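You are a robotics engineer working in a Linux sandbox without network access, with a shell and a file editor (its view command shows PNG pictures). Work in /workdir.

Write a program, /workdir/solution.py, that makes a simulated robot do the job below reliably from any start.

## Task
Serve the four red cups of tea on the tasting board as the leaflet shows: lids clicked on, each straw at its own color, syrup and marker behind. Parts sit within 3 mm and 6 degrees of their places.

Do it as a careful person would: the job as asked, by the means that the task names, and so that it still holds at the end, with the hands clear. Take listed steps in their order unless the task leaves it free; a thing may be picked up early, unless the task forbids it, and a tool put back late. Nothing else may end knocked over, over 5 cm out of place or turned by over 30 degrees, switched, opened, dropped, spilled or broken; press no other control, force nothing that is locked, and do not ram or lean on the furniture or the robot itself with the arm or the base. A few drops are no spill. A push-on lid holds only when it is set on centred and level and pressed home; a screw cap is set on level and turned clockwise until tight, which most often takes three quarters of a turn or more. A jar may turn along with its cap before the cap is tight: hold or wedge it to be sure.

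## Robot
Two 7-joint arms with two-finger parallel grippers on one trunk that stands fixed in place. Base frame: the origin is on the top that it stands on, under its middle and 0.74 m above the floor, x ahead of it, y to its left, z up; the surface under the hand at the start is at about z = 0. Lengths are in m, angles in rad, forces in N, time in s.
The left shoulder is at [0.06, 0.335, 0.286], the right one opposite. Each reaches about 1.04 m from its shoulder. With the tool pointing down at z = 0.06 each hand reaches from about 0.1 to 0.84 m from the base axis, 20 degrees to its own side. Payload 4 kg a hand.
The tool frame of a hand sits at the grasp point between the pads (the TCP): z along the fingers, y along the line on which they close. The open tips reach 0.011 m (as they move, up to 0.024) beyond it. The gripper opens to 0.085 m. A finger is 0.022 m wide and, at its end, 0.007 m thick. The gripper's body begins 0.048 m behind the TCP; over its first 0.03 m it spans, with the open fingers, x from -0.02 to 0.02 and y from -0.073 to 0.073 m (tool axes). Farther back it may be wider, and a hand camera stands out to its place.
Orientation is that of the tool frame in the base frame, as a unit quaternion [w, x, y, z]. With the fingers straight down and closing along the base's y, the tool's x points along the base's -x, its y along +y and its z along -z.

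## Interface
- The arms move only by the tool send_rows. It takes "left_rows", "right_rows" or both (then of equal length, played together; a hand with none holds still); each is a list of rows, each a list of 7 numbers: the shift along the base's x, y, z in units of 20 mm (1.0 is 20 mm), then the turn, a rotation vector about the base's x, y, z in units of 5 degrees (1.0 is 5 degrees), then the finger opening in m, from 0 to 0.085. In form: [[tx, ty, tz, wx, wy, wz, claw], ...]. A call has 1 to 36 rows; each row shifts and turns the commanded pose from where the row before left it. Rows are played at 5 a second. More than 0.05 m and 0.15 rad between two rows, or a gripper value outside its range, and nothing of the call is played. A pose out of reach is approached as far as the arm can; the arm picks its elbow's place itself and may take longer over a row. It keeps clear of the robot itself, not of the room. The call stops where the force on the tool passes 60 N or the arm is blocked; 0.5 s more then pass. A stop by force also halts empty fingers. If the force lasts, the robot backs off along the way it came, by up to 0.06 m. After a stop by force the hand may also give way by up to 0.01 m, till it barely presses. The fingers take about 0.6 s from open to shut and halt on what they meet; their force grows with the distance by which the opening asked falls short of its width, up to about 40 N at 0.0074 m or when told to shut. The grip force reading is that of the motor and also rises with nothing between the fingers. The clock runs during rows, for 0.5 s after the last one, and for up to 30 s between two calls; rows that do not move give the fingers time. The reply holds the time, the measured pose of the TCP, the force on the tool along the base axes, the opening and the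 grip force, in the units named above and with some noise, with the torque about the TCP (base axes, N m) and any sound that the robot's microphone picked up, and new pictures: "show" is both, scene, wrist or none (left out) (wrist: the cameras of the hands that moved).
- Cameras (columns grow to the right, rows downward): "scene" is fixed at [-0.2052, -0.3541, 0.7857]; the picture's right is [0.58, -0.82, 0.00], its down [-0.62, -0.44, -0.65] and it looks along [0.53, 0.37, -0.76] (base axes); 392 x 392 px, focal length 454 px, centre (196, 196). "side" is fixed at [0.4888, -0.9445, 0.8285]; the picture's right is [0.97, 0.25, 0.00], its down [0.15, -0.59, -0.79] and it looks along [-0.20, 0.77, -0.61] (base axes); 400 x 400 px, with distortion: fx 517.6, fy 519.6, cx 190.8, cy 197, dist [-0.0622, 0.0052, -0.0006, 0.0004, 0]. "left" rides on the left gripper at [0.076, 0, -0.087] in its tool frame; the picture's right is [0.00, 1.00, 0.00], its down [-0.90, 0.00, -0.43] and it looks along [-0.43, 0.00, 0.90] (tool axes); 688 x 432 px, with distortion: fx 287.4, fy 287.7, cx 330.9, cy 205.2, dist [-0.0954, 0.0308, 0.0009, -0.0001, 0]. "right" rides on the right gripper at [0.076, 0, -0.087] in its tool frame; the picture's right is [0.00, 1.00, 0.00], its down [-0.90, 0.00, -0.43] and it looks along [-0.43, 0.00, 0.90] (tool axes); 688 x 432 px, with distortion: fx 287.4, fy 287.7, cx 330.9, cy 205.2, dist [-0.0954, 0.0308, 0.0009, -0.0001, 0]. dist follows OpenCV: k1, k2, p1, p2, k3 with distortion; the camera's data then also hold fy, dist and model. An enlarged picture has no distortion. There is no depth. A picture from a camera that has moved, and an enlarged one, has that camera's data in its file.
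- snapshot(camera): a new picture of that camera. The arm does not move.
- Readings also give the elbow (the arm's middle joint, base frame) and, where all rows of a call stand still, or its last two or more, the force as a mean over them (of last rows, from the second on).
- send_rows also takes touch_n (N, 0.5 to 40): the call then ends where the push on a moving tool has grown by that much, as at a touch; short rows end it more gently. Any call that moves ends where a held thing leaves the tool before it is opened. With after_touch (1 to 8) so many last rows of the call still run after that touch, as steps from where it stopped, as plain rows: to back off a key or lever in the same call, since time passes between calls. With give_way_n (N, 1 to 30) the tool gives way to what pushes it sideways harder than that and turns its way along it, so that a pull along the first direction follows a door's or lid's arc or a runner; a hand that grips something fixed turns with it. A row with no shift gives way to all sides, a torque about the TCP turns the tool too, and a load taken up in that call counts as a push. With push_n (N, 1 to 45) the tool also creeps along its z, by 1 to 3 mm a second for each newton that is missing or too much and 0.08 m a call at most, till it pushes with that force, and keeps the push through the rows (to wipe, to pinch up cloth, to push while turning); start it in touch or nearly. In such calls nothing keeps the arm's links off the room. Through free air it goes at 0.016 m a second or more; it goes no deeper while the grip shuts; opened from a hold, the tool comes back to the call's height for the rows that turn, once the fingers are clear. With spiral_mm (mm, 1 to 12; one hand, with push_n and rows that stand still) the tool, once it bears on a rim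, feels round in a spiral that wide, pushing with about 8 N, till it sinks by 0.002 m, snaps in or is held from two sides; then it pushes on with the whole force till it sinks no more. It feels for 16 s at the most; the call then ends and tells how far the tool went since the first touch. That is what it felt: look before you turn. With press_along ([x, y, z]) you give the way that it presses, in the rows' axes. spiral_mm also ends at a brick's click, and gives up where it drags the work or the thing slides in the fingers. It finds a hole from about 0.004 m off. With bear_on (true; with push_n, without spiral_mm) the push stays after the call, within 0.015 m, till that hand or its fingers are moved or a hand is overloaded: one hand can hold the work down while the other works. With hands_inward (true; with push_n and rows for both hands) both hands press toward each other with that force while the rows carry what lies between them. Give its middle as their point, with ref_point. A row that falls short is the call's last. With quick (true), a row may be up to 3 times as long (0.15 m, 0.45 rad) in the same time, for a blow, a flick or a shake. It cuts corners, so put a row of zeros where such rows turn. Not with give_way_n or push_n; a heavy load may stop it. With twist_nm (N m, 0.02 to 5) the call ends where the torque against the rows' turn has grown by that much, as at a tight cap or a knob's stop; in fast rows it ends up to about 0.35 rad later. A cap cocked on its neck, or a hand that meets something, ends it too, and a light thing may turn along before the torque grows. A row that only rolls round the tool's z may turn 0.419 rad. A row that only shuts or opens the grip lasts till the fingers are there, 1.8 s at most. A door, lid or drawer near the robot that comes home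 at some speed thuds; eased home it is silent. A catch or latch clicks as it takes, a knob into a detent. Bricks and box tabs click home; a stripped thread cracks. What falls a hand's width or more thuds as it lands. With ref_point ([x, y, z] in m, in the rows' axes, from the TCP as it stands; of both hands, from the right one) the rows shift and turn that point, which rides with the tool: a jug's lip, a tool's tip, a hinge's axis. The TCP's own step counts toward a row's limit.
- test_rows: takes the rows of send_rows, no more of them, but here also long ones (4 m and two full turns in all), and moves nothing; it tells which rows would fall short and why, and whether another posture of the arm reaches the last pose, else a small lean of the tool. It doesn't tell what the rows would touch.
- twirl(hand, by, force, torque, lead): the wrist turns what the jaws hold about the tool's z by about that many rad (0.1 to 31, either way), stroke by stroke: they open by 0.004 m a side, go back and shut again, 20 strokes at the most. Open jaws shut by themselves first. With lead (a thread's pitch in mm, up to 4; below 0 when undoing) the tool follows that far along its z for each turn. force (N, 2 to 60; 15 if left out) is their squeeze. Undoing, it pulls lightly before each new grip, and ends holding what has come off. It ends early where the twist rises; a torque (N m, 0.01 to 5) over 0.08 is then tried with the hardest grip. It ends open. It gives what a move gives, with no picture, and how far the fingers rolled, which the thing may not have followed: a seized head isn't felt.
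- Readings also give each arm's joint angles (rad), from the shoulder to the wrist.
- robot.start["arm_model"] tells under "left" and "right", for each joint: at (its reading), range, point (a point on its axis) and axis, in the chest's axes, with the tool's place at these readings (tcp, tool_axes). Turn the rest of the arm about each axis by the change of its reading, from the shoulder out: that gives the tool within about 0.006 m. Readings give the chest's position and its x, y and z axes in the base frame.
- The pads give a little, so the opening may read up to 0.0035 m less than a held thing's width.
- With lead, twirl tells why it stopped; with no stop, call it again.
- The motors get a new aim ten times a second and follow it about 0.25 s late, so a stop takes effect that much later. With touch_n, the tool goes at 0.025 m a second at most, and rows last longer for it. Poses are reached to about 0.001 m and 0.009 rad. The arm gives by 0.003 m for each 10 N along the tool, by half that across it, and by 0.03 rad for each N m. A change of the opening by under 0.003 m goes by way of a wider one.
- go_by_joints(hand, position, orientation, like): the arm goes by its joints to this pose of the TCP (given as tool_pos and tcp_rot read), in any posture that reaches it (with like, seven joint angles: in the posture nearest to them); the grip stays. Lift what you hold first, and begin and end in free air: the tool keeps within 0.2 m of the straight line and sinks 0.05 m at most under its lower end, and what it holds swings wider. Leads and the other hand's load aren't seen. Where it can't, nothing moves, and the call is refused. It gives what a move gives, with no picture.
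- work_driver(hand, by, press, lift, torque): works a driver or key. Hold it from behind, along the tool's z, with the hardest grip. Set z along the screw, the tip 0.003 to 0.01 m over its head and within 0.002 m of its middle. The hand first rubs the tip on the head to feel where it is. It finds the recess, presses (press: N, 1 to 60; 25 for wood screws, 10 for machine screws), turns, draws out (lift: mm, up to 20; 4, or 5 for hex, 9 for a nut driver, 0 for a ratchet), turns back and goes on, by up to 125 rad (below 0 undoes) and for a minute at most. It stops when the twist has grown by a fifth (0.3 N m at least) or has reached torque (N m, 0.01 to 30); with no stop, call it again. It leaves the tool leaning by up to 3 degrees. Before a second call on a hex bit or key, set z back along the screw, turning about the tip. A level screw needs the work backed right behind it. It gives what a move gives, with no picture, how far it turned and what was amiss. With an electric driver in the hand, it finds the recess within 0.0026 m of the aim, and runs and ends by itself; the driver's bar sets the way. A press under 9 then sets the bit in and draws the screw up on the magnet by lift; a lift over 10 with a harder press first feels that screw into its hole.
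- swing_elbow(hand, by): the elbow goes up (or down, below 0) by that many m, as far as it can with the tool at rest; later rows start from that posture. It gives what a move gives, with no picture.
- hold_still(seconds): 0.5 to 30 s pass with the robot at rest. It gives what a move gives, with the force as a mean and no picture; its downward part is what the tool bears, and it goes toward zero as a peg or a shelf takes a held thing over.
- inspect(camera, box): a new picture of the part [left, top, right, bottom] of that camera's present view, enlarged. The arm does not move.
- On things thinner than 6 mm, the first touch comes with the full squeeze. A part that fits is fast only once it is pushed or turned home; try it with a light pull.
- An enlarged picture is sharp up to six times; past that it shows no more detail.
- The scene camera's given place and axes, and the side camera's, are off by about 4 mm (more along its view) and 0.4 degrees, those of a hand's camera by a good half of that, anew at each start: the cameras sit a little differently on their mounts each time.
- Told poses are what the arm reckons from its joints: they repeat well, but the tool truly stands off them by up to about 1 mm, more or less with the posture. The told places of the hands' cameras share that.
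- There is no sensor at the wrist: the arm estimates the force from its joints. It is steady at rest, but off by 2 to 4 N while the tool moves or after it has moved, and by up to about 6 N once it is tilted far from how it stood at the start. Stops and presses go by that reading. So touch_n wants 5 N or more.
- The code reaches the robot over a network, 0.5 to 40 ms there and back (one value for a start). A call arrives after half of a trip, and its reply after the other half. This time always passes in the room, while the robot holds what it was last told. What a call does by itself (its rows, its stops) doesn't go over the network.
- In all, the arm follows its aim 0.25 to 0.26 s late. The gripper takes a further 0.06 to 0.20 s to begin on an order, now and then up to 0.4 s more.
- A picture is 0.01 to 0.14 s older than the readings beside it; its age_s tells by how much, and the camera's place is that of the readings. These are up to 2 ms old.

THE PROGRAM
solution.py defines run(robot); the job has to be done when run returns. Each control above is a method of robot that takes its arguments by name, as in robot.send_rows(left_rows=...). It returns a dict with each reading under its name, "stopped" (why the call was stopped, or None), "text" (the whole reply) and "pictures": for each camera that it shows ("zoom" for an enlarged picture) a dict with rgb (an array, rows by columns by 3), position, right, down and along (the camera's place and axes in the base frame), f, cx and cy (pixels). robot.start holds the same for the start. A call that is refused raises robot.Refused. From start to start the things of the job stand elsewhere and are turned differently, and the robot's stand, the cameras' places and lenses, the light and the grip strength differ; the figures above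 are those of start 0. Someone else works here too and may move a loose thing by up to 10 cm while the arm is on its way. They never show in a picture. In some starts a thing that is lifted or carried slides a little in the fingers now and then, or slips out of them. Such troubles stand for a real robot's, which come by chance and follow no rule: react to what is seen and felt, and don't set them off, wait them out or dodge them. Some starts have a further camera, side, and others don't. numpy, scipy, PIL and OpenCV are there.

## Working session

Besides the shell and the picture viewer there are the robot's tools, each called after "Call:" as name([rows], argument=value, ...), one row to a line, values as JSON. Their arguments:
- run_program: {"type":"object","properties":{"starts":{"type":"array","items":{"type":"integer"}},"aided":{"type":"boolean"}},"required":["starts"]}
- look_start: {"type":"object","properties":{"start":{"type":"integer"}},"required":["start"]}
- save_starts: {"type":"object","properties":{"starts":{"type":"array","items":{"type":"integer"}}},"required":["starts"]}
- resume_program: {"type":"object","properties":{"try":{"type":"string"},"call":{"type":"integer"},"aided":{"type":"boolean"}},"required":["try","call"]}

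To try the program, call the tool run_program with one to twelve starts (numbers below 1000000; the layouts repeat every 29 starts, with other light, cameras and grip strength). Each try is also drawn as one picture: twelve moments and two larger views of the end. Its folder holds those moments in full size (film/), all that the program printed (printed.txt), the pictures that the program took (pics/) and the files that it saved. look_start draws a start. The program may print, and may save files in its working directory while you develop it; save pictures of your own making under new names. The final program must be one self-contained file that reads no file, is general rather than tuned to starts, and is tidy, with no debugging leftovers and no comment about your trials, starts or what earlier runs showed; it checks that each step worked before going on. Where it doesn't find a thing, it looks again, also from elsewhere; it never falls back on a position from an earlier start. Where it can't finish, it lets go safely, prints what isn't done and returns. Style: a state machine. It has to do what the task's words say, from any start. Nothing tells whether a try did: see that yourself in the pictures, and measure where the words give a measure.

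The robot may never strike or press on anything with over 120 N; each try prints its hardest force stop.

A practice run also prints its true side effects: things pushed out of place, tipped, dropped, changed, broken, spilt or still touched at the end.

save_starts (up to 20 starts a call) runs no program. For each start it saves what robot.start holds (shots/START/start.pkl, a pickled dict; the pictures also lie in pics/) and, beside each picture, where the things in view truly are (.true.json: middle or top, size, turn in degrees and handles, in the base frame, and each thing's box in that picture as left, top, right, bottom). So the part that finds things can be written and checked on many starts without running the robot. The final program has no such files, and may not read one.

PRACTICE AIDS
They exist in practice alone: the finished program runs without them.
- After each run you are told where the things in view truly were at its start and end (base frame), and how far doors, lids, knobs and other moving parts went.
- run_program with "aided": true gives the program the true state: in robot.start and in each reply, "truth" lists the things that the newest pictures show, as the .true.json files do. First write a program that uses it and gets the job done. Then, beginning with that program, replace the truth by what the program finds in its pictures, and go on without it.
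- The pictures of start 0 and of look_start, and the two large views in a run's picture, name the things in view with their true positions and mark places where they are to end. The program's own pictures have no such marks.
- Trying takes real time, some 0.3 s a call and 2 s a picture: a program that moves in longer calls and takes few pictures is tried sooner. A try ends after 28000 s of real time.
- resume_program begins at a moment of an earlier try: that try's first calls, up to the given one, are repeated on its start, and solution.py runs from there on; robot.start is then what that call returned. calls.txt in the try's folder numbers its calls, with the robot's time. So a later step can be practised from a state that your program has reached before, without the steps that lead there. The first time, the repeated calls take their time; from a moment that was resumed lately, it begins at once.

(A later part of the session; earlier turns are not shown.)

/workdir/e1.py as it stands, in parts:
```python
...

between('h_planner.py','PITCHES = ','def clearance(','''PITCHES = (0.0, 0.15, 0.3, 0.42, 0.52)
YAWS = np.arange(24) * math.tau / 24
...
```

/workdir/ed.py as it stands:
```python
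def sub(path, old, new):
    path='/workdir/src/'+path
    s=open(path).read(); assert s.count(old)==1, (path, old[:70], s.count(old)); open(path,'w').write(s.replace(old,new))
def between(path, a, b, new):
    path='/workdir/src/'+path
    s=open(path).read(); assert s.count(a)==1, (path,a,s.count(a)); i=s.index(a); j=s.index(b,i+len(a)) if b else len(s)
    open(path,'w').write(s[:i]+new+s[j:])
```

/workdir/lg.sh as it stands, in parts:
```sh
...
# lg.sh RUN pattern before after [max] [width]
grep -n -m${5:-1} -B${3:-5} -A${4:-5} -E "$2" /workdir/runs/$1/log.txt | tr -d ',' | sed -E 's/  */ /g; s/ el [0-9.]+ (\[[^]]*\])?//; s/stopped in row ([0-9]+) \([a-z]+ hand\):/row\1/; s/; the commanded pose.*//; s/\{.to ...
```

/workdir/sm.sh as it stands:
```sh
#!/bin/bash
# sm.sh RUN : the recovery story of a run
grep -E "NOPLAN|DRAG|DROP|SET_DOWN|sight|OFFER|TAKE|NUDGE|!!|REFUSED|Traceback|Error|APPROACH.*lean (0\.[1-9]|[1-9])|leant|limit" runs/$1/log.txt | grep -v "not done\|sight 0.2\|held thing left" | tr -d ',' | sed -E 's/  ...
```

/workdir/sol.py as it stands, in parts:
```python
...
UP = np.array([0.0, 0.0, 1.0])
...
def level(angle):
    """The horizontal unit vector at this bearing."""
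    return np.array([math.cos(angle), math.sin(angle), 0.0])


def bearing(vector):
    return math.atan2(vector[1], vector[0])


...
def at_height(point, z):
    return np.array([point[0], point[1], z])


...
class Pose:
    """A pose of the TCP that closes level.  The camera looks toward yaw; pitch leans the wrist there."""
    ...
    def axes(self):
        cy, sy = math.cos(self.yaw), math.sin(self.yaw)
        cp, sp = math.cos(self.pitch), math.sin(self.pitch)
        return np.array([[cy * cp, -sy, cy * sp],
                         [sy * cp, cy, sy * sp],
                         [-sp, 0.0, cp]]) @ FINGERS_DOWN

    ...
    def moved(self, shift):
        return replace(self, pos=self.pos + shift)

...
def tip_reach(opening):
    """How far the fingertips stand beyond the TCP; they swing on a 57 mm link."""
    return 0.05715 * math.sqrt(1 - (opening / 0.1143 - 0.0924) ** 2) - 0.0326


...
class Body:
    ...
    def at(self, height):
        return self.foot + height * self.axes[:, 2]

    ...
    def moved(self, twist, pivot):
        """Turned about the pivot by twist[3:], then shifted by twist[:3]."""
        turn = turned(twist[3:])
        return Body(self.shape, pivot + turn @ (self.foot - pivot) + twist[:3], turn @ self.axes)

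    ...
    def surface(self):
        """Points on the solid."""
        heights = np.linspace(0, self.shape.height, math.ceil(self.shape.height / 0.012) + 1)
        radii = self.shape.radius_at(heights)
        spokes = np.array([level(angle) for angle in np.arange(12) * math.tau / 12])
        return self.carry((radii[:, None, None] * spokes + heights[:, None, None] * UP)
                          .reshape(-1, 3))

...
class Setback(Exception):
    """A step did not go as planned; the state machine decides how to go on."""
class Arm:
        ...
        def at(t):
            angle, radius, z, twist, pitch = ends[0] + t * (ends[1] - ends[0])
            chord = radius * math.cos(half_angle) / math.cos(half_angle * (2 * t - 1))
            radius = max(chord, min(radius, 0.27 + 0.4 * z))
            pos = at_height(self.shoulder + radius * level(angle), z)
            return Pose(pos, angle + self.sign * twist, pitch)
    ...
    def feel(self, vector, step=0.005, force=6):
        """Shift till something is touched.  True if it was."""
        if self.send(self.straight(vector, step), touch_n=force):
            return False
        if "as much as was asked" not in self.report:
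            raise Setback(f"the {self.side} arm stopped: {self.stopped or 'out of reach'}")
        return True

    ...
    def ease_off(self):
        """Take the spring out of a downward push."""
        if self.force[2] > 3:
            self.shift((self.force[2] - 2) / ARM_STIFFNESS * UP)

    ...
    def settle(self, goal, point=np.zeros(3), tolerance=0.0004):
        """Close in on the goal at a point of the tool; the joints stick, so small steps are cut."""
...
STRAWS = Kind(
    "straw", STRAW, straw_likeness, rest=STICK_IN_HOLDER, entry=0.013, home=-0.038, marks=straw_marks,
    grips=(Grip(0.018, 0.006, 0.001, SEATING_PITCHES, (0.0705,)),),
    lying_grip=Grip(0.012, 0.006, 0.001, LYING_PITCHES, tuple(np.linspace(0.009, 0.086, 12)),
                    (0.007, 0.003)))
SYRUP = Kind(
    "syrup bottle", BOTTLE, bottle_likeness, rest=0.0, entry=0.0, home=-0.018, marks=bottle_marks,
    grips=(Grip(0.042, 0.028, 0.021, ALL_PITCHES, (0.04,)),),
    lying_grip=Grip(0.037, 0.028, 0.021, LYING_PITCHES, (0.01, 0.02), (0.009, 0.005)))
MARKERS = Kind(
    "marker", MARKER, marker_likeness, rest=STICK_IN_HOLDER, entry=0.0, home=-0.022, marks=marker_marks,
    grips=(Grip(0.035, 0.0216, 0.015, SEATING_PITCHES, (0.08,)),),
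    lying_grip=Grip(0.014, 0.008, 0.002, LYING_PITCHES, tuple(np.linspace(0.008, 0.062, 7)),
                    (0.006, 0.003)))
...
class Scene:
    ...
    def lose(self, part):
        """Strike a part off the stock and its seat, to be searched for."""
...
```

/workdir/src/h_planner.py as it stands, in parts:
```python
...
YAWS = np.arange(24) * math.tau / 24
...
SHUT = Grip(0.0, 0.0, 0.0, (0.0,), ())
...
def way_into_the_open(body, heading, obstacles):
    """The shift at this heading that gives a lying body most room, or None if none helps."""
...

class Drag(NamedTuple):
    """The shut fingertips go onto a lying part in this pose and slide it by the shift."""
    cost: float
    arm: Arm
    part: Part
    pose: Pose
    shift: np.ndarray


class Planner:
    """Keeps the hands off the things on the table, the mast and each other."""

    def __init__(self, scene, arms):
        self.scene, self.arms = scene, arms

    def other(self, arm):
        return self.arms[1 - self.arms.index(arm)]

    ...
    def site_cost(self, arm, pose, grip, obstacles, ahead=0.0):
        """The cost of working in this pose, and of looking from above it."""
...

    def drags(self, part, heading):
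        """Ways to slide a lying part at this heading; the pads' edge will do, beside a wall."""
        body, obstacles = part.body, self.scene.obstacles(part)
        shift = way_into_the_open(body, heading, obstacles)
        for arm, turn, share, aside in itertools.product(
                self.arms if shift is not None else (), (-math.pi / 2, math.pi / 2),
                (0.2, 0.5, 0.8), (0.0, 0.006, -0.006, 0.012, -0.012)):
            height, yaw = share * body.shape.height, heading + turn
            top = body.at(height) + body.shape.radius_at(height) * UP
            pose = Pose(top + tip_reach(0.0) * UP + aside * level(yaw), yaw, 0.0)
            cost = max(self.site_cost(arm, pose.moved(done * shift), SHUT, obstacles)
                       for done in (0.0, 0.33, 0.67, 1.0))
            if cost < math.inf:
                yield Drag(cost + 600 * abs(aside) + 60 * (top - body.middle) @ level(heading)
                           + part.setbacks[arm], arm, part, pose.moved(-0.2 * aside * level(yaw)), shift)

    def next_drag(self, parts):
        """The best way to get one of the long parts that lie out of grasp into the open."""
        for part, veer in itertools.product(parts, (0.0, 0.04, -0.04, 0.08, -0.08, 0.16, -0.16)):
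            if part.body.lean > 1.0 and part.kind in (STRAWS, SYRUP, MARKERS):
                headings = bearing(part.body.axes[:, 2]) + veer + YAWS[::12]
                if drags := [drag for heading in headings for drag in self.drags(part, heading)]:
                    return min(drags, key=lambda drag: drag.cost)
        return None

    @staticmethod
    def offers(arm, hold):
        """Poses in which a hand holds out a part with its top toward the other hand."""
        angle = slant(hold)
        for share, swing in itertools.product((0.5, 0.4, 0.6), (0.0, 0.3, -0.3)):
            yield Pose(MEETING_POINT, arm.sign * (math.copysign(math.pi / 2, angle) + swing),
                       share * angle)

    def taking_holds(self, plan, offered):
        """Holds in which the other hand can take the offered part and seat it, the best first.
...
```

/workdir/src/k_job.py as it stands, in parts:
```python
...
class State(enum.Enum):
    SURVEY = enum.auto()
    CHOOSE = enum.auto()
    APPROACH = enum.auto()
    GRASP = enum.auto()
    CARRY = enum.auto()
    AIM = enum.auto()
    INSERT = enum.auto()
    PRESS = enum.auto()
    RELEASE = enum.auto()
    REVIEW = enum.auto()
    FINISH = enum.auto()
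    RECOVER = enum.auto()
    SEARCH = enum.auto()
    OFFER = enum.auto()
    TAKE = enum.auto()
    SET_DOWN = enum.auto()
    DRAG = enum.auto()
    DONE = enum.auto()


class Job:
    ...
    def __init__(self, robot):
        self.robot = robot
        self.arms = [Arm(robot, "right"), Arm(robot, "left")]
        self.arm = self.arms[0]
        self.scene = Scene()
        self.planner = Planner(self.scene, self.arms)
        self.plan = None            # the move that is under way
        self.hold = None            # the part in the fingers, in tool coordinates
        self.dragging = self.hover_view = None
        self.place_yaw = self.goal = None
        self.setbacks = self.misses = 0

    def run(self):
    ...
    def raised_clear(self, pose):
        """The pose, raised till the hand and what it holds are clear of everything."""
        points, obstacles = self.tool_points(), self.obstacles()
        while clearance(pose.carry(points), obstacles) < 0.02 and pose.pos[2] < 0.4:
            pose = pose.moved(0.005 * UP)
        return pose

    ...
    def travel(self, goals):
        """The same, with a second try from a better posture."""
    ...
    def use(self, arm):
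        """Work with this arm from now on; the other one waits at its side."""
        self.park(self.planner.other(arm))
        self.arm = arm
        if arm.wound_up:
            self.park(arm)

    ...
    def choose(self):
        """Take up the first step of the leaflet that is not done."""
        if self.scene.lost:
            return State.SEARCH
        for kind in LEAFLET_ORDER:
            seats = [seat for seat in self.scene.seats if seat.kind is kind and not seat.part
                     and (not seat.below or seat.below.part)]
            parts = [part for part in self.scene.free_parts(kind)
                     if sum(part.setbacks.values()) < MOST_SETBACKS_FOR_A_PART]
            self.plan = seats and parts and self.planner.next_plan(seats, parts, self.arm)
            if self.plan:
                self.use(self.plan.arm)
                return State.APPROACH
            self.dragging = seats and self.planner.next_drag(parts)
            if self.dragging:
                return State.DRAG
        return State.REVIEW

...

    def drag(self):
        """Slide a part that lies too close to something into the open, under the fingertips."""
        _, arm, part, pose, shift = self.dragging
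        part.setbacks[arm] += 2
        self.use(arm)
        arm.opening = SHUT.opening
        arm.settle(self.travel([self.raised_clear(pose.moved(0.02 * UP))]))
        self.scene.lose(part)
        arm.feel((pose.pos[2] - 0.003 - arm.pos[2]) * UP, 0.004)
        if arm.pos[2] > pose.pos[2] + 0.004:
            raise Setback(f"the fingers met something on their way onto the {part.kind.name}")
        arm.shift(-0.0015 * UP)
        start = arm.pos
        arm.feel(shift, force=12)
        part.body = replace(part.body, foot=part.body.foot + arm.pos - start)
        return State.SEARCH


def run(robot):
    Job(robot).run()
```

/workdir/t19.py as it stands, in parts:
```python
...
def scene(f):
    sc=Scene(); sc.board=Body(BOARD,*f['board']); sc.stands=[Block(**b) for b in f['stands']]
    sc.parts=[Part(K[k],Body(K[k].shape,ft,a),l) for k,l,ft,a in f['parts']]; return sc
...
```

Call:
run_program(starts=[0,8,16,24,2,19])

```text
start 0: the program ran to its end; ended at 1345 s after 819 calls; force stops 0; side effects: none; picture: runs/048_start0/film.png
truly, at the start (base frame, m): tasting board middle [0.223, 0.005, 0.016], turned -89.0 degrees; sample cup middle [0.385, 0.218, 0.049], turned -90.0 degrees; reusable straw middle [0.395, -0.18, 0.055], turned -90.0 degrees; sample cup middle [0.385, 0.143, 0.049], turned -90.0 degrees; reusable straw middle [0.395, -0.108, 0.055], turned -90.0 degrees; sample cup middle [0.385, 0.068, 0.049], turned -90.0 degrees; reusable straw middle [0.395, -0.216, 0.055], turned -90.0 degrees; sample cup middle [0.385, -0.007, 0.049], turned -90.0 degrees; reusable straw middle [0.395, -0.144, 0.055], turned -90.0 degrees; syrup bottle middle [0.239, -0.292, 0.038], turned -80.0 degrees; order marker middle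 [0.395, -0.252, 0.057], turned -90.0 degrees; cup lid middle [0.138, -0.202, 0.007], turned -91.0 degrees; cup lid middle [0.057, 0.195, 0.007], turned -95.0 degrees; cup lid middle [0.336, -0.244, 0.007], turned -79.0 degrees; cup lid middle [0.217, 0.244, 0.007], turned -62.0 degrees; leaflet middle [0.558, 0.052, 0.133], turned -95.0 degrees
truly, at the end (base frame, m): tasting board middle [0.224, 0.005, 0.016], turned -89.0 degrees; sample cup middle [0.198, 0.117, 0.043], turned 150.0 degrees; reusable straw middle [0.198, 0.117, 0.071], turned 0.0 degrees; sample cup middle [0.198, 0.043, 0.043], turned -91.0 degrees; reusable straw middle [0.311, -0.067, 0.003], turned 5.0 degrees; sample cup middle [0.199, -0.034, 0.043], turned -152.0 degrees; reusable straw middle [0.199, -0.034, 0.071], turned 0.0 degrees; sample cup middle [0.198, -0.109, 0.043], turned -31.0 degrees; reusable straw middle [0.198, -0.109, 0.071], turned -60.0 degrees; syrup bottle middle [0.265, 0.081, 0.052], turned -111.0 degrees; order marker middle [0.266, -0.07, 0.06], turned -153.0 degrees; cup lid middle [0.199, -0.034, 0.068], turned -150.0 degrees; cup lid middle [0.198, 0.043, 0.068], turned 100.0 degrees; cup lid middle [0.198, -0.109, 0.068], turned 160.0 degrees; cup lid middle [0.198, 0.117, 0.068], turned -107.0 degrees; bearing bridge middle [0.235, 0.525, 0.112], turned -90.0 degrees
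carry: laid down
carry: laid down
carry: laid down
not done: the yellow straw
searches 10
calls 819 views 181 clock 1344.5 cpu 220 setbacks 3

start 8: the program ran to its end; ended at 1597 s after 942 calls; force stops 0; side effects: none; picture: runs/048_start8/film.png
truly, at the start (base frame, m): tasting board middle [0.229, 0.01, 0.016], turned -86.0 degrees; sample cup middle [0.385, 0.217, 0.049], turned -90.0 degrees; reusable straw middle [0.395, -0.18, 0.055], turned -90.0 degrees; sample cup middle [0.385, 0.142, 0.049], turned -90.0 degrees; reusable straw middle [0.395, -0.108, 0.055], turned -90.0 degrees; sample cup middle [0.385, 0.067, 0.049], turned -90.0 degrees; reusable straw middle [0.395, -0.216, 0.055], turned -90.0 degrees; sample cup middle [0.385, -0.009, 0.049], turned -91.0 degrees; reusable straw middle [0.395, -0.144, 0.055], turned -90.0 degrees; syrup bottle middle [0.44, -0.134, 0.038], turned -32.0 degrees; order marker middle [0.395, -0.252, 0.057], turned -90.0 degrees; cup lid middle [0.082, -0.123, 0.007], turned 27.0 degrees; cup lid middle [0.066, 0.127, 0.007], turned -103.0 degrees; cup lid middle [0.287, -0.224, 0.007], turned -92.0 degrees; cup lid middle [0.25, 0.25, 0.007], turned -19.0 degrees; leaflet middle [0.579, 0.005, 0.133], turned -90.0 degrees
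truly, at the end (base frame, m): tasting board middle [0.229, 0.01, 0.016], turned -86.0 degrees; sample cup middle [0.195, 0.121, 0.043], turned 150.0 degrees; reusable straw middle [0.194, 0.12, 0.071], turned 0.0 degrees; sample cup middle [0.201, 0.047, 0.043], turned -92.0 degrees; reusable straw middle [0.201, 0.046, 0.071], turned 105.0 degrees; sample cup middle [0.207, -0.028, 0.043], turned -93.0 degrees; reusable straw middle [0.207, -0.028, 0.071], turned 0.0 degrees; sample cup middle [0.213, -0.105, 0.043], turned -153.0 degrees; reusable straw middle [0.213, -0.105, 0.071], turned -180.0 degrees; syrup bottle middle [0.266, 0.088, 0.052], turned -32.0 degrees; order marker middle [0.331, 0.152, 0.008], turned -5.0 degrees; cup lid middle [0.207, -0.028, 0.068], turned 9.0 degrees; cup lid middle [0.201, 0.047, 0.068], turned 2.0 degrees; cup lid middle [0.213, -0.105, 0.068], turned -32.0 degrees; cup lid middle [0.195, 0.121, 0.068], turned -4.0 degrees; thumb knob middle [0.235, 0.581, 0.123], turned -90.0 degrees
carry: laid down
carry: laid down
carry: laid down
not done: the marker
searches 12
calls 942 views 213 clock 1597.0 cpu 280 setbacks 3

start 16: the program ran to its end; ended at 1774 s after 1029 calls; force stops 0; side effects: none; picture: runs/048_start16/film.png
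truly, at the start (base frame, m): tasting board middle [0.215, -0.011, 0.016], turned -90.0 degrees; sample cup middle [0.385, 0.218, 0.049], turned -90.0 degrees; reusable straw middle [0.395, -0.18, 0.055], turned -90.0 degrees; sample cup middle [0.385, 0.143, 0.049], turned -90.0 degrees; reusable straw middle [0.395, -0.108, 0.055], turned -90.0 degrees; sample cup middle [0.385, 0.068, 0.049], turned -90.0 degrees; reusable straw middle [0.395, -0.216, 0.055], turned -90.0 degrees; sample cup middle [0.386, -0.007, 0.049], turned -88.0 degrees; reusable straw middle [0.395, -0.144, 0.055], turned -90.0 degrees; syrup bottle middle [0.437, -0.319, 0.038], turned 33.0 degrees; order marker middle [0.395, -0.252, 0.057], turned -90.0 degrees; cup lid middle [0.088, -0.14, 0.007], turned -73.0 degrees; cup lid middle [0.095, 0.124, 0.007], turned 97.0 degrees; cup lid middle [0.26, -0.262, 0.007], turned -114.0 degrees; cup lid middle [0.288, 0.228, 0.007], turned -73.0 degrees; leaflet middle [0.547, -0.014, 0.133], turned -93.0 degrees
truly, at the end (base frame, m): tasting board middle [0.215, -0.011, 0.016], turned -90.0 degrees; sample cup middle [0.188, 0.102, 0.043], turned 150.0 degrees; reusable straw middle [0.187, 0.102, 0.071], turned 150.0 degrees; sample cup middle [0.19, 0.028, 0.043], turned -96.0 degrees; reusable straw middle [0.189, 0.027, 0.071], turned 103.0 degrees; sample cup middle [0.191, -0.048, 0.043], turned -94.0 degrees; reusable straw middle [0.19, -0.048, 0.071], turned -165.0 degrees; sample cup middle [0.19, -0.124, 0.043], turned -148.0 degrees; reusable straw middle [0.335, 0.084, 0.003], turned -177.0 degrees; syrup bottle middle [0.257, 0.064, 0.052], turned 63.0 degrees; order marker middle [0.257, -0.086, 0.06], turned 99.0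 degrees; cup lid middle [0.191, -0.048, 0.068], turned -13.0 degrees; cup lid middle [0.19, 0.028, 0.068], turned -40.0 degrees; cup lid middle [0.19, -0.124, 0.068], turned -53.0 degrees; cup lid middle [0.188, 0.102, 0.068], turned 167.0 degrees; thumb knob middle [0.235, 0.581, 0.123], turned -90.0 degrees
carry: laid down
carry: laid down
carry: laid down
drag: the fingers met something on their way onto the marker
not done: the pink straw
searches 10
calls 1029 views 245 clock 1774.2 cpu 311 setbacks 4

start 24: the program ran to its end; ended at 1844 s after 1069 calls; force stops 0; side effects: none; picture: runs/048_start24/film.png
truly, at the start (base frame, m): tasting board middle [0.277, -0.053, 0.016], turned -88.0 degrees; sample cup middle [0.435, 0.168, 0.049], turned -90.0 degrees; reusable straw middle [0.445, -0.23, 0.055], turned -90.0 degrees; sample cup middle [0.435, 0.093, 0.049], turned -90.0 degrees; reusable straw middle [0.445, -0.158, 0.055], turned -90.0 degrees; sample cup middle [0.435, 0.018, 0.049], turned -90.0 degrees; reusable straw middle [0.445, -0.266, 0.055], turned -90.0 degrees; sample cup middle [0.435, -0.057, 0.049], turned -90.0 degrees; reusable straw middle [0.445, -0.194, 0.055], turned -90.0 degrees; syrup bottle middle [0.098, -0.047, 0.038], turned 150.0 degrees; order marker middle [0.445, -0.302, 0.057], turned -90.0 degrees; cup lid middle [0.153, -0.282, 0.007], turned -72.0 degrees; cup lid middle [0.189, 0.191, 0.007], turned -94.0 degrees; cup lid middle [0.274, -0.274, 0.007], turned -161.0 degrees; cup lid middle [0.355, 0.156, 0.007], turned 119.0 degrees; leaflet middle [0.616, 0.024, 0.133], turned -90.0 degrees
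truly, at the end (base frame, m): tasting board middle [0.277, -0.053, 0.016], turned -88.0 degrees; sample cup middle [0.249, 0.058, 0.043], turned -27.0 degrees; reusable straw middle [0.248, 0.058, 0.071], turned 0.0 degrees; sample cup middle [0.251, -0.016, 0.043], turned -92.0 degrees; reusable straw middle [0.388, -0.007, 0.003], turned 0.0 degrees; sample cup middle [0.254, -0.091, 0.043], turned -92.0 degrees; reusable straw middle [0.254, -0.091, 0.071], turned 0.0 degrees; sample cup middle [0.256, -0.167, 0.043], turned -151.0 degrees; reusable straw middle [0.256, -0.167, 0.071], turned 133.0 degrees; syrup bottle middle [0.316, 0.022, 0.052], turned 180.0 degrees; order marker middle [0.379, -0.059, 0.008], turned -1.0 degrees; cup lid middle [0.254, -0.091, 0.068], turned -42.0 degrees; cup lid middle [0.249, 0.058, 0.068], turned 146.0 degrees; cup lid middle [0.256, -0.167, 0.068], turned -161.0 degrees; cup lid middle [0.251, -0.016, 0.068], turned -16.0 degrees; bearing bridge middle [0.285, 0.475, 0.112], turned -90.0 degrees
carry: laid down
carry: laid down
carry: laid down
not done: the marker
not done: the yellow straw
searches 15
calls 1069 views 253 clock 1844.4 cpu 357 setbacks 3

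start 2: the program ran to its end; ended at 1053 s after 639 calls; force stops 0; side effects: none; picture: runs/048_start2/film.png
truly, at the start (base frame, m): tasting board middle [0.29, -0.049, 0.016], turned -93.0 degrees; sample cup middle [0.435, 0.168, 0.049], turned -90.0 degrees; reusable straw middle [0.445, -0.23, 0.055], turned -90.0 degrees; sample cup middle [0.435, 0.093, 0.049], turned -90.0 degrees; reusable straw middle [0.445, -0.158, 0.055], turned -90.0 degrees; sample cup middle [0.435, 0.018, 0.049], turned -90.0 degrees; reusable straw middle [0.445, -0.266, 0.055], turned -90.0 degrees; sample cup middle [0.435, -0.057, 0.049], turned -90.0 degrees; reusable straw middle [0.445, -0.194, 0.055], turned -90.0 degrees; syrup bottle middle [0.203, -0.334, 0.038], turned -135.0 degrees; order marker middle [0.445, -0.302, 0.057], turned -90.0 degrees; cup lid middle [0.245, -0.264, 0.007], turned -94.0 degrees; cup lid middle [0.102, 0.076, 0.007], turned 121.0 degrees; cup lid middle [0.346, -0.306, 0.007], turned -94.0 degrees; cup lid middle [0.274, 0.197, 0.007], turned -126.0 degrees; leaflet middle [0.618, -0.017, 0.133], turned -89.0 degrees
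truly, at the end (base frame, m): tasting board middle [0.29, -0.049, 0.016], turned -93.0 degrees; sample cup middle [0.27, 0.066, 0.043], turned -43.0 degrees; reusable straw middle [0.27, 0.066, 0.071], turned 0.0 degrees; sample cup middle [0.267, -0.01, 0.043], turned -152.0 degrees; reusable straw middle [0.363, -0.037, 0.003], turned -3.0 degrees; sample cup middle [0.263, -0.085, 0.043], turned -106.0 degrees; reusable straw middle [0.263, -0.086, 0.071], turned 0.0 degrees; sample cup middle [0.259, -0.16, 0.043], turned -30.0 degrees; reusable straw middle [0.384, 0.053, 0.003], turned -176.0 degrees; syrup bottle middle [0.336, 0.024, 0.052], turned 180.0 degrees; order marker middle [0.378, -0.034, 0.008], turned 1.0 degrees; cup lid middle [0.259, -0.16, 0.068], turned -109.0 degrees; cup lid middle [0.267, -0.01, 0.068], turned 30.0 degrees; cup lid middle [0.263, -0.085, 0.068], turned -154.0 degrees; cup lid middle [0.27, 0.066, 0.068], turned 174.0 degrees; thumb knob middle [0.285, 0.531, 0.123], turned -90.0 degrees
carry: laid down
a straw is nowhere to be seen
carry: laid down
carry: laid down
not done: the marker
not done: the yellow straw
not done: the pink straw
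searches 5
calls 639 views 153 clock 1053.0 cpu 212 setbacks 3

start 19: the program ran to its end; ended at 1197 s after 728 calls; force stops 0; side effects: none; picture: runs/048_start19/film.png
truly, at the start (base frame, m): tasting board middle [0.218, -0.001, 0.016], turned -105.0 degrees; sample cup middle [0.385, 0.218, 0.049], turned -90.0 degrees; reusable straw middle [0.395, -0.18, 0.055], turned -90.0 degrees; sample cup middle [0.385, 0.143, 0.049], turned -90.0 degrees; reusable straw middle [0.395, -0.108, 0.055], turned -90.0 degrees; sample cup middle [0.385, 0.068, 0.049], turned -90.0 degrees; reusable straw middle [0.395, -0.216, 0.055], turned -90.0 degrees; sample cup middle [0.385, -0.007, 0.049], turned -90.0 degrees; reusable straw middle [0.395, -0.144, 0.055], turned -90.0 degrees; syrup bottle middle [0.448, -0.235, 0.038], turned 177.0 degrees; order marker middle [0.395, -0.252, 0.057], turned -90.0 degrees; cup lid middle [0.159, -0.219, 0.007], turned -111.0 degrees; cup lid middle [0.183, 0.226, 0.007], turned -75.0 degrees; cup lid middle [0.29, -0.235, 0.007], turned -102.0 degrees; cup lid middle [0.268, 0.21, 0.007], turned -91.0 degrees; leaflet middle [0.579, 0.005, 0.133], turned -90.0 degrees
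truly, at the end (base frame, m): tasting board middle [0.218, -0.001, 0.016], turned -105.0 degrees; sample cup middle [0.222, 0.116, 0.043], turned 150.0 degrees; reusable straw middle [0.222, 0.116, 0.071], turned 165.0 degrees; sample cup middle [0.204, 0.044, 0.043], turned -91.0 degrees; reusable straw middle [0.337, 0.127, 0.003], turned -179.0 degrees; sample cup middle [0.184, -0.031, 0.043], turned -151.0 degrees; reusable straw middle [0.184, -0.031, 0.071], turned 0.0 degrees; sample cup middle [0.166, -0.104, 0.043], turned -45.0 degrees; reusable straw middle [0.28, -0.071, 0.003], turned -15.0 degrees; syrup bottle middle [0.278, 0.062, 0.052], turned -33.0 degrees; order marker middle [0.239, -0.084, 0.06], turned 49.0 degrees; cup lid middle [0.166, -0.104, 0.068], turned 175.0 degrees; cup lid middle [0.204, 0.044, 0.068], turned 120.0 degrees; cup lid middle [0.184, -0.031, 0.068], turned -57.0 degrees; cup lid middle [0.222, 0.116, 0.068], turned -76.0 degrees; bearing bridge middle [0.235, 0.525, 0.112], turned -90.0 degrees
carry: laid down
carry: laid down
carry: laid down
not done: the yellow straw
not done: the pink straw
searches 8
calls 728 views 161 clock 1196.9 cpu 214 setbacks 3
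```

```bash
cd /workdir; for s in 0 8 16; do echo "== $s"; ./sm.sh 048_start$s 130 | grep -v "laid down\|NOPLAN"; done
```

```text
== 0
 375.9 DROP straw [336.5 52.1 4.0]
 420.0 sight 0.05 straw [63 64 65 66] 0.67 [301.5 99.9 2.6] lean 90 
 452.5 DROP straw [298.4 14.2 4.0]
 498.5 sight 0.05 straw [73 74 75 76] 0.63 [414.9 -158.7 25.3] lean 90 
 577.5 DRAG
 635.3 sight 0.05 straw [93 94 95 96] 0.73 [316.8 86.5 4.4] lean 92 
 653.6 APPROACH the pink straw left cost 13.6 yaw 1.68 slant 1.54 h 0.051 [311.5 133.7 2.9] lean 1.54
 669.4 OFFER
 683.3 TAKE
 744.6 DRAG
 822.8 sight 0.05 straw [109 110 111 112] 0.7 [415.1 -139.4 25.0] lean 90 
 822.8 DRAG
 882.3 sight 0.05 straw [117 118 119 120] 0.73 [300.9 43.3 3.3] lean 90 
 882.3 DRAG
 952.4 sight 0.05 straw [125 126 127 128] 0.8 [309.3 -37.6 3.2] lean 90 
 952.4 DRAG
1015.5 sight 0.05 straw [133 134 135 136] 0.77 [310.1 -50.7 2.4] lean 90 
1015.5 DRAG
1072.1 sight 0.05 straw [141 142 143 144] 0.71 [312.4 -67.2 3.6] lean 92 
1145.5 DROP marker [328.5 131.7 4.0]
1187.3 sight 0.05 marker [157 158 159 160] 0.62 [325.2 100.1 8.7] lean 85 
1187.3 DRAG
1243.2 sight 0.05 marker [165 166 167 168] 0.61 [324.3 98.4 9.1] lean 86 
1257.0 APPROACH the marker left cost 12.9 yaw 1.71 slant 1.5 h 0.008 [317.6 147.9 5.3] lean 1.5
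1270.8 OFFER
1278.1 TAKE
== 8
 366.5 DROP straw [334.8 94.7 4.0]
 405.9 sight 0.05 straw [63 64 65 66] 0.8 [335.0 41.9 2.1] lean 90 
 435.8 DROP straw [335.0 166.2 4.0]
 475.2 sight 0.05 straw [73 74 75 76] 0.71 [312.2 120.5 2.2] lean 90 
 496.0 APPROACH the pink straw left cost 11.8 yaw 1.23 slant 1.57 h 0.044 [328.2 165.2 1.9] lean 1.57
 511.7 OFFER
 519.2 TAKE
 637.3 DRAG
 699.4 sight 0.05 straw [101 102 103 104] 0.76 [327.1 36.7 3.8] lean 89 
 699.4 DRAG
 765.1 sight 0.05 straw [109 110 111 112] 0.76 [328.0 -11.0 2.6] lean 91 
 765.1 DRAG
 819.7 sight 0.05 straw [117 118 119 120] 0.75 [328.4 -30.0 1.2] lean 90 
 819.7 DRAG
 874.6 sight 0.05 straw [125 126 127 128] 0.76 [328.5 -43.3 1.7] lean 90 
 890.2 APPROACH the yellow straw right cost 13.5 yaw -1.55 slant -1.57 h 0.086 [327.7 4.2 1.5] lean 1.57
 903.8 OFFER
 911.3 TAKE
1018.2 DROP marker [327.0 173.7 4.0]
1061.0 sight 0.05 marker [149 150 151 152] 0.63 [326.1 146.3 7.6] lean 84 
1061.0 DRAG
1130.7 sight 0.05 marker [157 158 159 160] 0.59 [326.1 147.9 7.2] lean 84 
1130.7 DRAG
1200.5 sight 0.05 marker [165 166 167 168] 0.62 [325.2 136.9 7.4] lean 85 
1200.5 DRAG
1268.6 sight 0.05 marker [173 174 175 176] 0.59 [330.1 150.4 7.0] lean 83 
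1268.6 DRAG
1356.7 sight 0.05 marker [181 182 183 184] 0.62 [330.9 150.2 8.8] lean 86 
1356.7 DRAG
1447.8 sight 0.05 marker [189 190 191 192] 0.18 [308.6 535.8 53.3] lean 60 
1565.8 sight 0.05 marker [205 206 207 208] 0.61 [331.0 150.5 9.0] lean 87 
== 16
 383.5 DROP straw [336.1 140.5 4.0]
 425.0 sight 0.05 straw [63 64 65 66] 0.7 [334.9 188.9 3.2] lean 91 
 457.0 DROP straw [336.1 144.9 4.0]
 497.8 sight 0.05 straw [73 74 75 76] 0.77 [278.1 213.3 3.0] lean 90 
 518.8 APPROACH the yellow straw right cost 6.4 yaw -1.04 slant -1.56 h 0.023 [254.2 254.4 2.6] lean 1.56
 545.8 OFFER
 561.3 TAKE
 694.3 DRAG
 772.0 sight 0.05 straw [101 102 103 104] 0.23 [146.1 -122.9 97.6] lean 26 
 836.5 sight 0.05 straw [113 114 115 116] 0.8 [337.5 187.6 2.5] lean 90 
 836.5 DRAG
 906.2 sight 0.05 straw [121 122 123 124] 0.08 [146.7 -123.2 98.0] lean 153 
 952.4 sight 0.05 straw [129 130 131 132] 0.04 [688.2 -180.0 47.7] lean 130 
 979.0 sight 0.05 straw [133 134 135 136] 0.19 [702.6 -258.5 27.0] lean 122 
1022.4 sight 0.05 straw [141 142 143 144] 0.72 [337.7 133.7 1.8] lean 90 
1022.4 DRAG
1094.1 sight 0.05 straw [149 150 151 152] 0.47 [333.2 85.2 8.9] lean 92 
1094.1 DRAG
1183.9 sight 0.05 straw [157 158 159 160] 0.46 [332.5 86.2 9.1] lean 88 
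1183.9 DRAG
1271.5 sight 0.05 straw [165 166 167 168] 0.5 [333.5 85.5 10.1] lean 90 
1339.3 DROP marker [297.6 20.3 4.0]
1379.6 sight 0.05 marker [181 182 183 184] 0.64 [321.4 -21.8 7.8] lean 85 
1379.6 DRAG
1441.2 sight 0.05 marker [189 190 191 192] 0.37 [326.0 -42.3 9.8] lean 83 
1482.2 sight 0.05 marker [197 198 199 200] 0.38 [325.7 -44.3 8.6] lean 74 
1526.4 sight 0.05 marker [205 206 207 208] 0.37 [326.4 -43.0 12.9] lean 87 
1574.3 sight 0.05 marker [213 214 215 216] 0.37 [325.8 -44.1 13.7] lean 94 
1619.1 sight 0.05 marker [221 222 223 224] 0.49 [320.8 -42.8 4.9] lean 81 
1619.1 DRAG
1634.9 !! drag: the fingers met something on their way onto the marker
1670.3 sight 0.05 marker [229 230 231 232] 0.61 [319.9 -42.0 7.5] lean 84 
1682.5 APPROACH the marker left cost 14.3 yaw 1.5 slant 1.47 h 0.061 [323.5 7.7 2.6] lean 1.47
1699.0 OFFER
1706.0 TAKE
```

```bash
cd /workdir; for s in 0 8; do echo "== $s"; awk '/ DRAG$/{p=1} /SEARCH/{p=0} p' runs/048_start$s/log.txt | tr -d ',' | sed -E 's/  */ /g; s/ el [0-9.]+ (\[[^]]*\])?//; s/stopped in row ([0-9]+) \([a-z]+ hand\):/row\1/; s/; the commanded pose.*//; s/\{.touch_n.: ([0-9]+)\}/T\1/; s/ w 0.0 [0-9.]+//' | grep -B0 -A0 "T6\|T12\|DRAG" | grep -v "^--\|DRAG" | cut -c1-110; done
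```

```text
== 0
 589.7 #401 r 15r [306.9 100.8 29.8] F [1.0 -2.1 0.8] T6 row15 TOUCH
 600.1 #403 r 36r [334.2 -115.8 28.1] F [0.5 -2.3 -1.7] T12 
 771.0 #490 l 9r [414.4 -130.4 51.4] F [-0.2 0.1 3.2]T6 
 775.6 #492 l 21r [424.6 -198.5 51.3] F [0.8 -1.4 4.2] T12 row16 TOUCH
 844.5 #528 r 8r [415.3 -139.7 51.1] F [1.0 -2.4 -0.1]T6 row8 TOUCH
 846.9 #530 r 5r [415.8 -127.5 51.2] F [1.5 -1.2 0.3]T12 row5 TOUCH
 905.2 #563 r 15r [309.1 72.4 29.7] F [1.6 -2.2 0.7] T6 row15 TOUCH
 915.6 #565 r 36r [322.7 -148.2 28.1] F [0.9 -1.9 -0.6] T12 
 979.3 #597 l 14r [311.9 -8.5 29.7] F [0.6 -0.3 4.1] T6 
 981.9 #599 l 36r [313.7 -25.9 29.5] F [0.0 -1.9 1.9] T12 row6 TOUCH
1034.5 #629 l 15r [308.0 -21.8 29.9] F [0.4 -0.8 1.2] T6 row15 TOUCH
1037.6 #631 l 33r [310.3 -54.8 29.6] F [0.6 -2.1 4.4] T12 row8 TOUCH
1205.7 #735 r 13r [325.0 100.3 36.7] F [0.3 -2.7 3.1] T6 
1208.2 #737 r 25r [322.8 115.9 35.1] F [1.5 -2.5 3.1] T12 row5 TOUCH
== 8
 661.0 #451 l 16r [326.0 70.1 29.9] F [-1.0 0.8 3.4] T6 row16 TOUCH
 663.2 #453 l 36r [326.6 63.0 29.5] F [-0.4 -0.5 3.6] T12 row3 TOUCH
 721.8 #486 l 16r [322.4 36.9 29.7] F [0.5 -1.1 3.2] T6 row16 TOUCH
 732.2 #488 l 36r [322.3 -184.1 28.2] F [-1.2 0.6 0.8] T12 
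 783.6 #517 l 16r [322.8 17.9 29.8] F [-1.4 0.5 3.3] T6 row16 TOUCH
 786.7 #519 l 36r [323.2 -13.1 29.9] F [-1.0 0.0 4.1] T12 row7 TOUCH
 839.0 #549 l 16r [323.1 -1.6 29.6] F [0.1 0.5 1.9] T6 row16 TOUCH
 841.7 #551 l 36r [323.2 -24.6 29.8] F [-1.8 -1.0 4.8] T12 row6 TOUCH
1088.0 #699 l 12r [323.9 115.2 45.7] F [0.9 1.7 1.7] T6 row12 TOUCH
1092.0 #701 l 13r [318.8 56.1 44.0] F [-0.3 2.3 1.7] T12 
1161.6 #735 r 15r [324.7 178.3 33.8] F [-1.1 -0.3 0.0] T6 row15 TOUCH
1164.5 #737 r 13r [322.9 153.2 34.8] F [-1.2 -0.9 4.1] T12 row7 TOUCH
1225.7 #768 l 12r [322.9 105.7 45.6] F [-0.4 0.2 3.5] T6 row12 TOUCH
1229.7 #770 l 13r [316.7 46.6 43.6] F [-0.3 1.6 2.0] T12 
1296.7 #803 r 12r [325.1 120.3 45.8] F [-3.2 -1.3 0.4] T6 row12 TOUCH
1305.3 #805 r 36r [324.6 298.9 44.3] F [-3.6 -0.7 1.2] T12 
1383.1 #840 r 12r [324.9 119.9 45.9] F [-3.2 1.6 2.3] T6 row12 TOUCH
1391.8 #842 r 36r [324.8 298.1 44.0] F [-1.9 -0.1 0.9] T12 
```

```bash
cd /workdir; cat > e2.py <<'E'
from ed import *
between('h_planner.py','class Drag(NamedTuple):','class Planner:','''class Nudge(NamedTuple):
    """The shut fingers go behind a lying part in this pose and push it along by the shift."""
    cost: float
    arm: Arm
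    part: Part
    pose: Pose
    shift: np.ndarray


''')
between('h_planner.py','    def drags(self, part, heading):','    @staticmethod\n    def offers','''    def nudges(self, part, heading):
        """Ways to push a lying part at this heading; beside a wall, the fingers' edge will do."""
        body, obstacles = part.body, self.scene.obstacles(part)
        shift = way_into_the_open(body, heading, obstacles)
        if shift is None:
            return
        rear = min(body.foot, body.at(body.shape.height), key=lambda end: end @ shift)
        floor = max(body.surface()[:, 2].min(), 0.0)
        behind = at_height(rear - 0.017 * level(heading), floor + 0.001 + tip_reach(SHUT.opening))
        for arm, yaw, aside in itertools.product(self.arms, heading + YAWS[6::12],
                                                 np.linspace(-0.012, 0.012, 13)):
            pose = Pose(behind + aside * level(yaw), yaw, 0.0)
            cost = max(self.site_cost(arm, pose.moved(share * shift), SHUT, obstacles)
                       for share in (0.0, 0.33, 0.67, 1.0))
            if cost < math.inf:
                yield Nudge(cost + 1000 * abs(aside) + part.setbacks[arm], arm, part, pose, shift)

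    def next_nudge(self, parts):
        """The best way to get one of the long parts that lie out of grasp into the open."""
        for part, veer in itertools.product(parts, (0.0, 0.03, 0.06, 0.1, 0.15, 0.22, 0.3)):
            if part.body.lean > 1.0 and part.kind in (STRAWS, SYRUP, MARKERS):
                headings = {bearing(part.body.axes[:, 2]) + side * veer + back
                            for side in (-1, 1) for back in (0.0, math.pi)}
                if nudges := [nudge for heading in headings for nudge in self.nudges(part, heading)]:
                    return min(nudges, key=lambda nudge: nudge.cost)
        return None

''')
sub('k_job.py','    DRAG = enum.auto()','    NUDGE = enum.auto()')
sub('k_job.py','self.dragging = self.hover_view = None','self.push = self.hover_view = None')
sub('k_job.py','''            self.dragging = seats and self.planner.next_drag(parts)
            if self.dragging:
                return State.DRAG
''','''            self.push = seats and self.planner.next_nudge(parts)
            if self.push:
                return State.NUDGE
''')
between('k_job.py','    def drag(self):','def run(robot):','''    def nudge(self):
        """Push a part that lies too close to something lengthwise into the open."""
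        _, arm, part, pose, shift = self.push
        part.setbacks[arm] += 2
        self.use(arm)
        arm.opening = SHUT.opening
        arm.settle(self.travel([self.raised_clear(pose.moved(0.02 * UP))]))
        self.scene.lose(part)
        arm.feel((pose.pos[2] - 0.008 - arm.pos[2]) * UP, 0.004)
        if arm.pos[2] > pose.pos[2] + 0.003:
            raise Setback(f"the fingers met something on their way behind the {part.kind.name}")
        arm.ease_off()
        arm.shift(0.0015 * UP)
        start = arm.pos
        arm.feel(shift, force=12)
        part.body = replace(part.body, foot=part.body.foot + arm.pos - start)
        return State.SEARCH


''')
E
python3 e2.py; sed -i 's/next_drag/next_nudge/' t29.py; ./build.sh src/z_debug.py src/w_slot.py; python3 t29.py; for s in 24 2 19; do echo "== $s"; ./sm.sh 048_start$s 130 | grep -v "laid down" | uniq -f1 | tail -22; done
```

```text
045_start72 [287, 64, 3] plan None drag (np.float64(17.2), 'right', array([276.76, 128.49,  25.53]), np.float64(6.26), array([  -4.32, -199.95,    0.  ])) after 7.4 0.4
033_start6 [304, -166, 19] plan None drag None after None 0.1
033_start6 [294, -198, 3] plan 9.9 drag None after None 0.1
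033_start7 [309, -55, 29] plan None drag None after None 4.0
034_start6 [288, -6, 5] plan None drag None after None 3.9
034_start11 [375, -71, 3] plan 11.2 drag (np.float64(4.2), 'left', array([361.38,  -8.18,  25.31]), np.float64(0.05), array([   8.06, -159.8 ,    0.  ])) after 5.9 3.7
034_start11 [369, -122, 2] plan 9.3 drag (np.float64(15.1), 'left', array([ 389.71, -184.28,   25.31]), np.float64(6.76), array([-18.32,  35.56,   0.  ])) after 8.4 0.3
034_start11 [337, -131, 3] plan 7.7 drag None after None 3.3
== 24
1223.1 DRAG
1292.0 sight 0.05 straw [181 182 183 184] 0.79 [386.8 -10.9 3.6] lean 90 
1292.0 NOPLAN straw [386.8 -10.9 3.6] lean 90
1292.0 DRAG
1358.4 sight 0.05 straw [189 190 191 192] 0.6 [387.0 -6.9 4.2] lean 94 
1434.6 DROP marker [377.6 30.2 4.0]
1476.1 sight 0.05 marker [205 206 207 208] 0.65 [377.2 11.9 7.5] lean 85 
1476.1 NOPLAN marker [377.2 11.9 7.5] lean 85
1476.1 DRAG
1541.3 sight 0.05 marker [213 214 215 216] 0.53 [376.7 5.8 11.3] lean 89 
1541.3 NOPLAN marker [376.7 5.8 11.3] lean 89
1541.3 DRAG
1607.5 sight 0.05 marker [221 222 223 224] 0.67 [377.4 -27.6 7.7] lean 85 
1607.5 NOPLAN marker [377.4 -27.6 7.7] lean 85
1607.5 DRAG
1693.6 sight 0.05 marker [229 230 231 232] 0.55 [377.8 -21.8 8.7] lean 89 
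1693.6 NOPLAN marker [377.8 -21.8 8.7] lean 89
1693.6 DRAG
1752.2 sight 0.05 marker [237 238 239 240] 0.61 [378.4 -41.1 7.2] lean 84 
1752.2 NOPLAN marker [378.4 -41.1 7.2] lean 84
1752.2 DRAG
1817.1 sight 0.05 marker [245 246 247 248] 0.62 [378.1 -60.1 9.3] lean 86 
== 2
 359.5 DROP straw [367.3 10.8 4.0]
 403.1 sight 0.05 straw [63 64 65 66] 0.35 [270.9 240.0 132.0] lean 142 
 470.5 sight 0.05 straw [75 76 77 78] 0.29 [289.6 274.9 18.0] lean 90 
 513.1 sight 0.05 straw [83 84 85 86] 0.37 [292.3 -13.4 39.8] lean 161 
 556.9 sight 0.05 straw [91 92 93 94] 0.05 [277.6 -402.0 133.1] lean 44 
 556.9 !! a straw is nowhere to be seen
 590.5 DROP straw [385.5 3.6 4.0]
 635.3 sight 0.05 straw [101 102 103 104] 0.65 [382.8 53.2 4.8] lean 93 
 635.3 NOPLAN straw [382.8 53.2 4.8] lean 87
 808.8 DROP marker [377.5 -11.0 4.0]
 854.4 sight 0.05 marker [129 130 131 132] 0.61 [376.3 -37.9 8.1] lean 84 
 854.4 NOPLAN straw [382.8 53.2 4.8] lean 87
 854.4 NOPLAN marker [376.3 -37.9 8.1] lean 84
 854.4 DRAG
 924.5 sight 0.05 marker [137 138 139 140] 0.58 [377.7 -48.0 8.7] lean 87 
 924.5 NOPLAN straw [382.8 53.2 4.8] lean 87
 924.5 NOPLAN marker [377.7 -48.0 8.7] lean 87
 924.5 DRAG
1008.1 sight 0.05 marker [145 146 147 148] 0.65 [378.0 -33.8 7.7] lean 84 
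1008.1 NOPLAN straw [382.8 53.2 4.8] lean 87
1008.1 NOPLAN marker [378.0 -33.8 7.7] lean 84
== 19
 700.9 DRAG
 762.1 sight 0.05 straw [105 106 107 108] 0.61 [294.3 -14.3 2.5] lean 90 
 762.1 NOPLAN straw [246.1 326.1 17.0] lean 86
 762.1 NOPLAN straw [294.3 -14.3 2.5] lean 90
 762.1 DRAG
 825.9 sight 0.05 straw [113 114 115 116] 0.55 [288.2 -42.5 4.4] lean 93 
 825.9 NOPLAN straw [246.1 326.1 17.0] lean 86
 825.9 NOPLAN straw [288.2 -42.5 4.4] lean 87
 825.9 DRAG
 884.0 sight 0.05 straw [121 122 123 124] 0.58 [286.4 -50.6 4.2] lean 88 
 884.0 NOPLAN straw [246.1 326.1 17.0] lean 86
 884.0 NOPLAN straw [286.4 -50.6 4.2] lean 88
 884.0 DRAG
 948.2 sight 0.05 straw [129 130 131 132] 0.74 [279.6 -71.4 2.2] lean 90 
 948.2 NOPLAN straw [246.1 326.1 17.0] lean 86
1036.6 DROP marker [157.6 93.9 4.0]
1080.7 sight 0.05 marker [145 146 147 148] 0.64 [82.4 226.9 8.0] lean 85 
1080.7 NOPLAN straw [246.1 326.1 17.0] lean 86
1080.7 APPROACH the marker right cost 8.0 yaw 2.4 slant -1.48 h 0.016 [119.0 193.1 3.7] lean 1.48
1104.8 OFFER
1113.3 TAKE
1171.5 NOPLAN straw [246.1 326.1 17.0] lean 86
```

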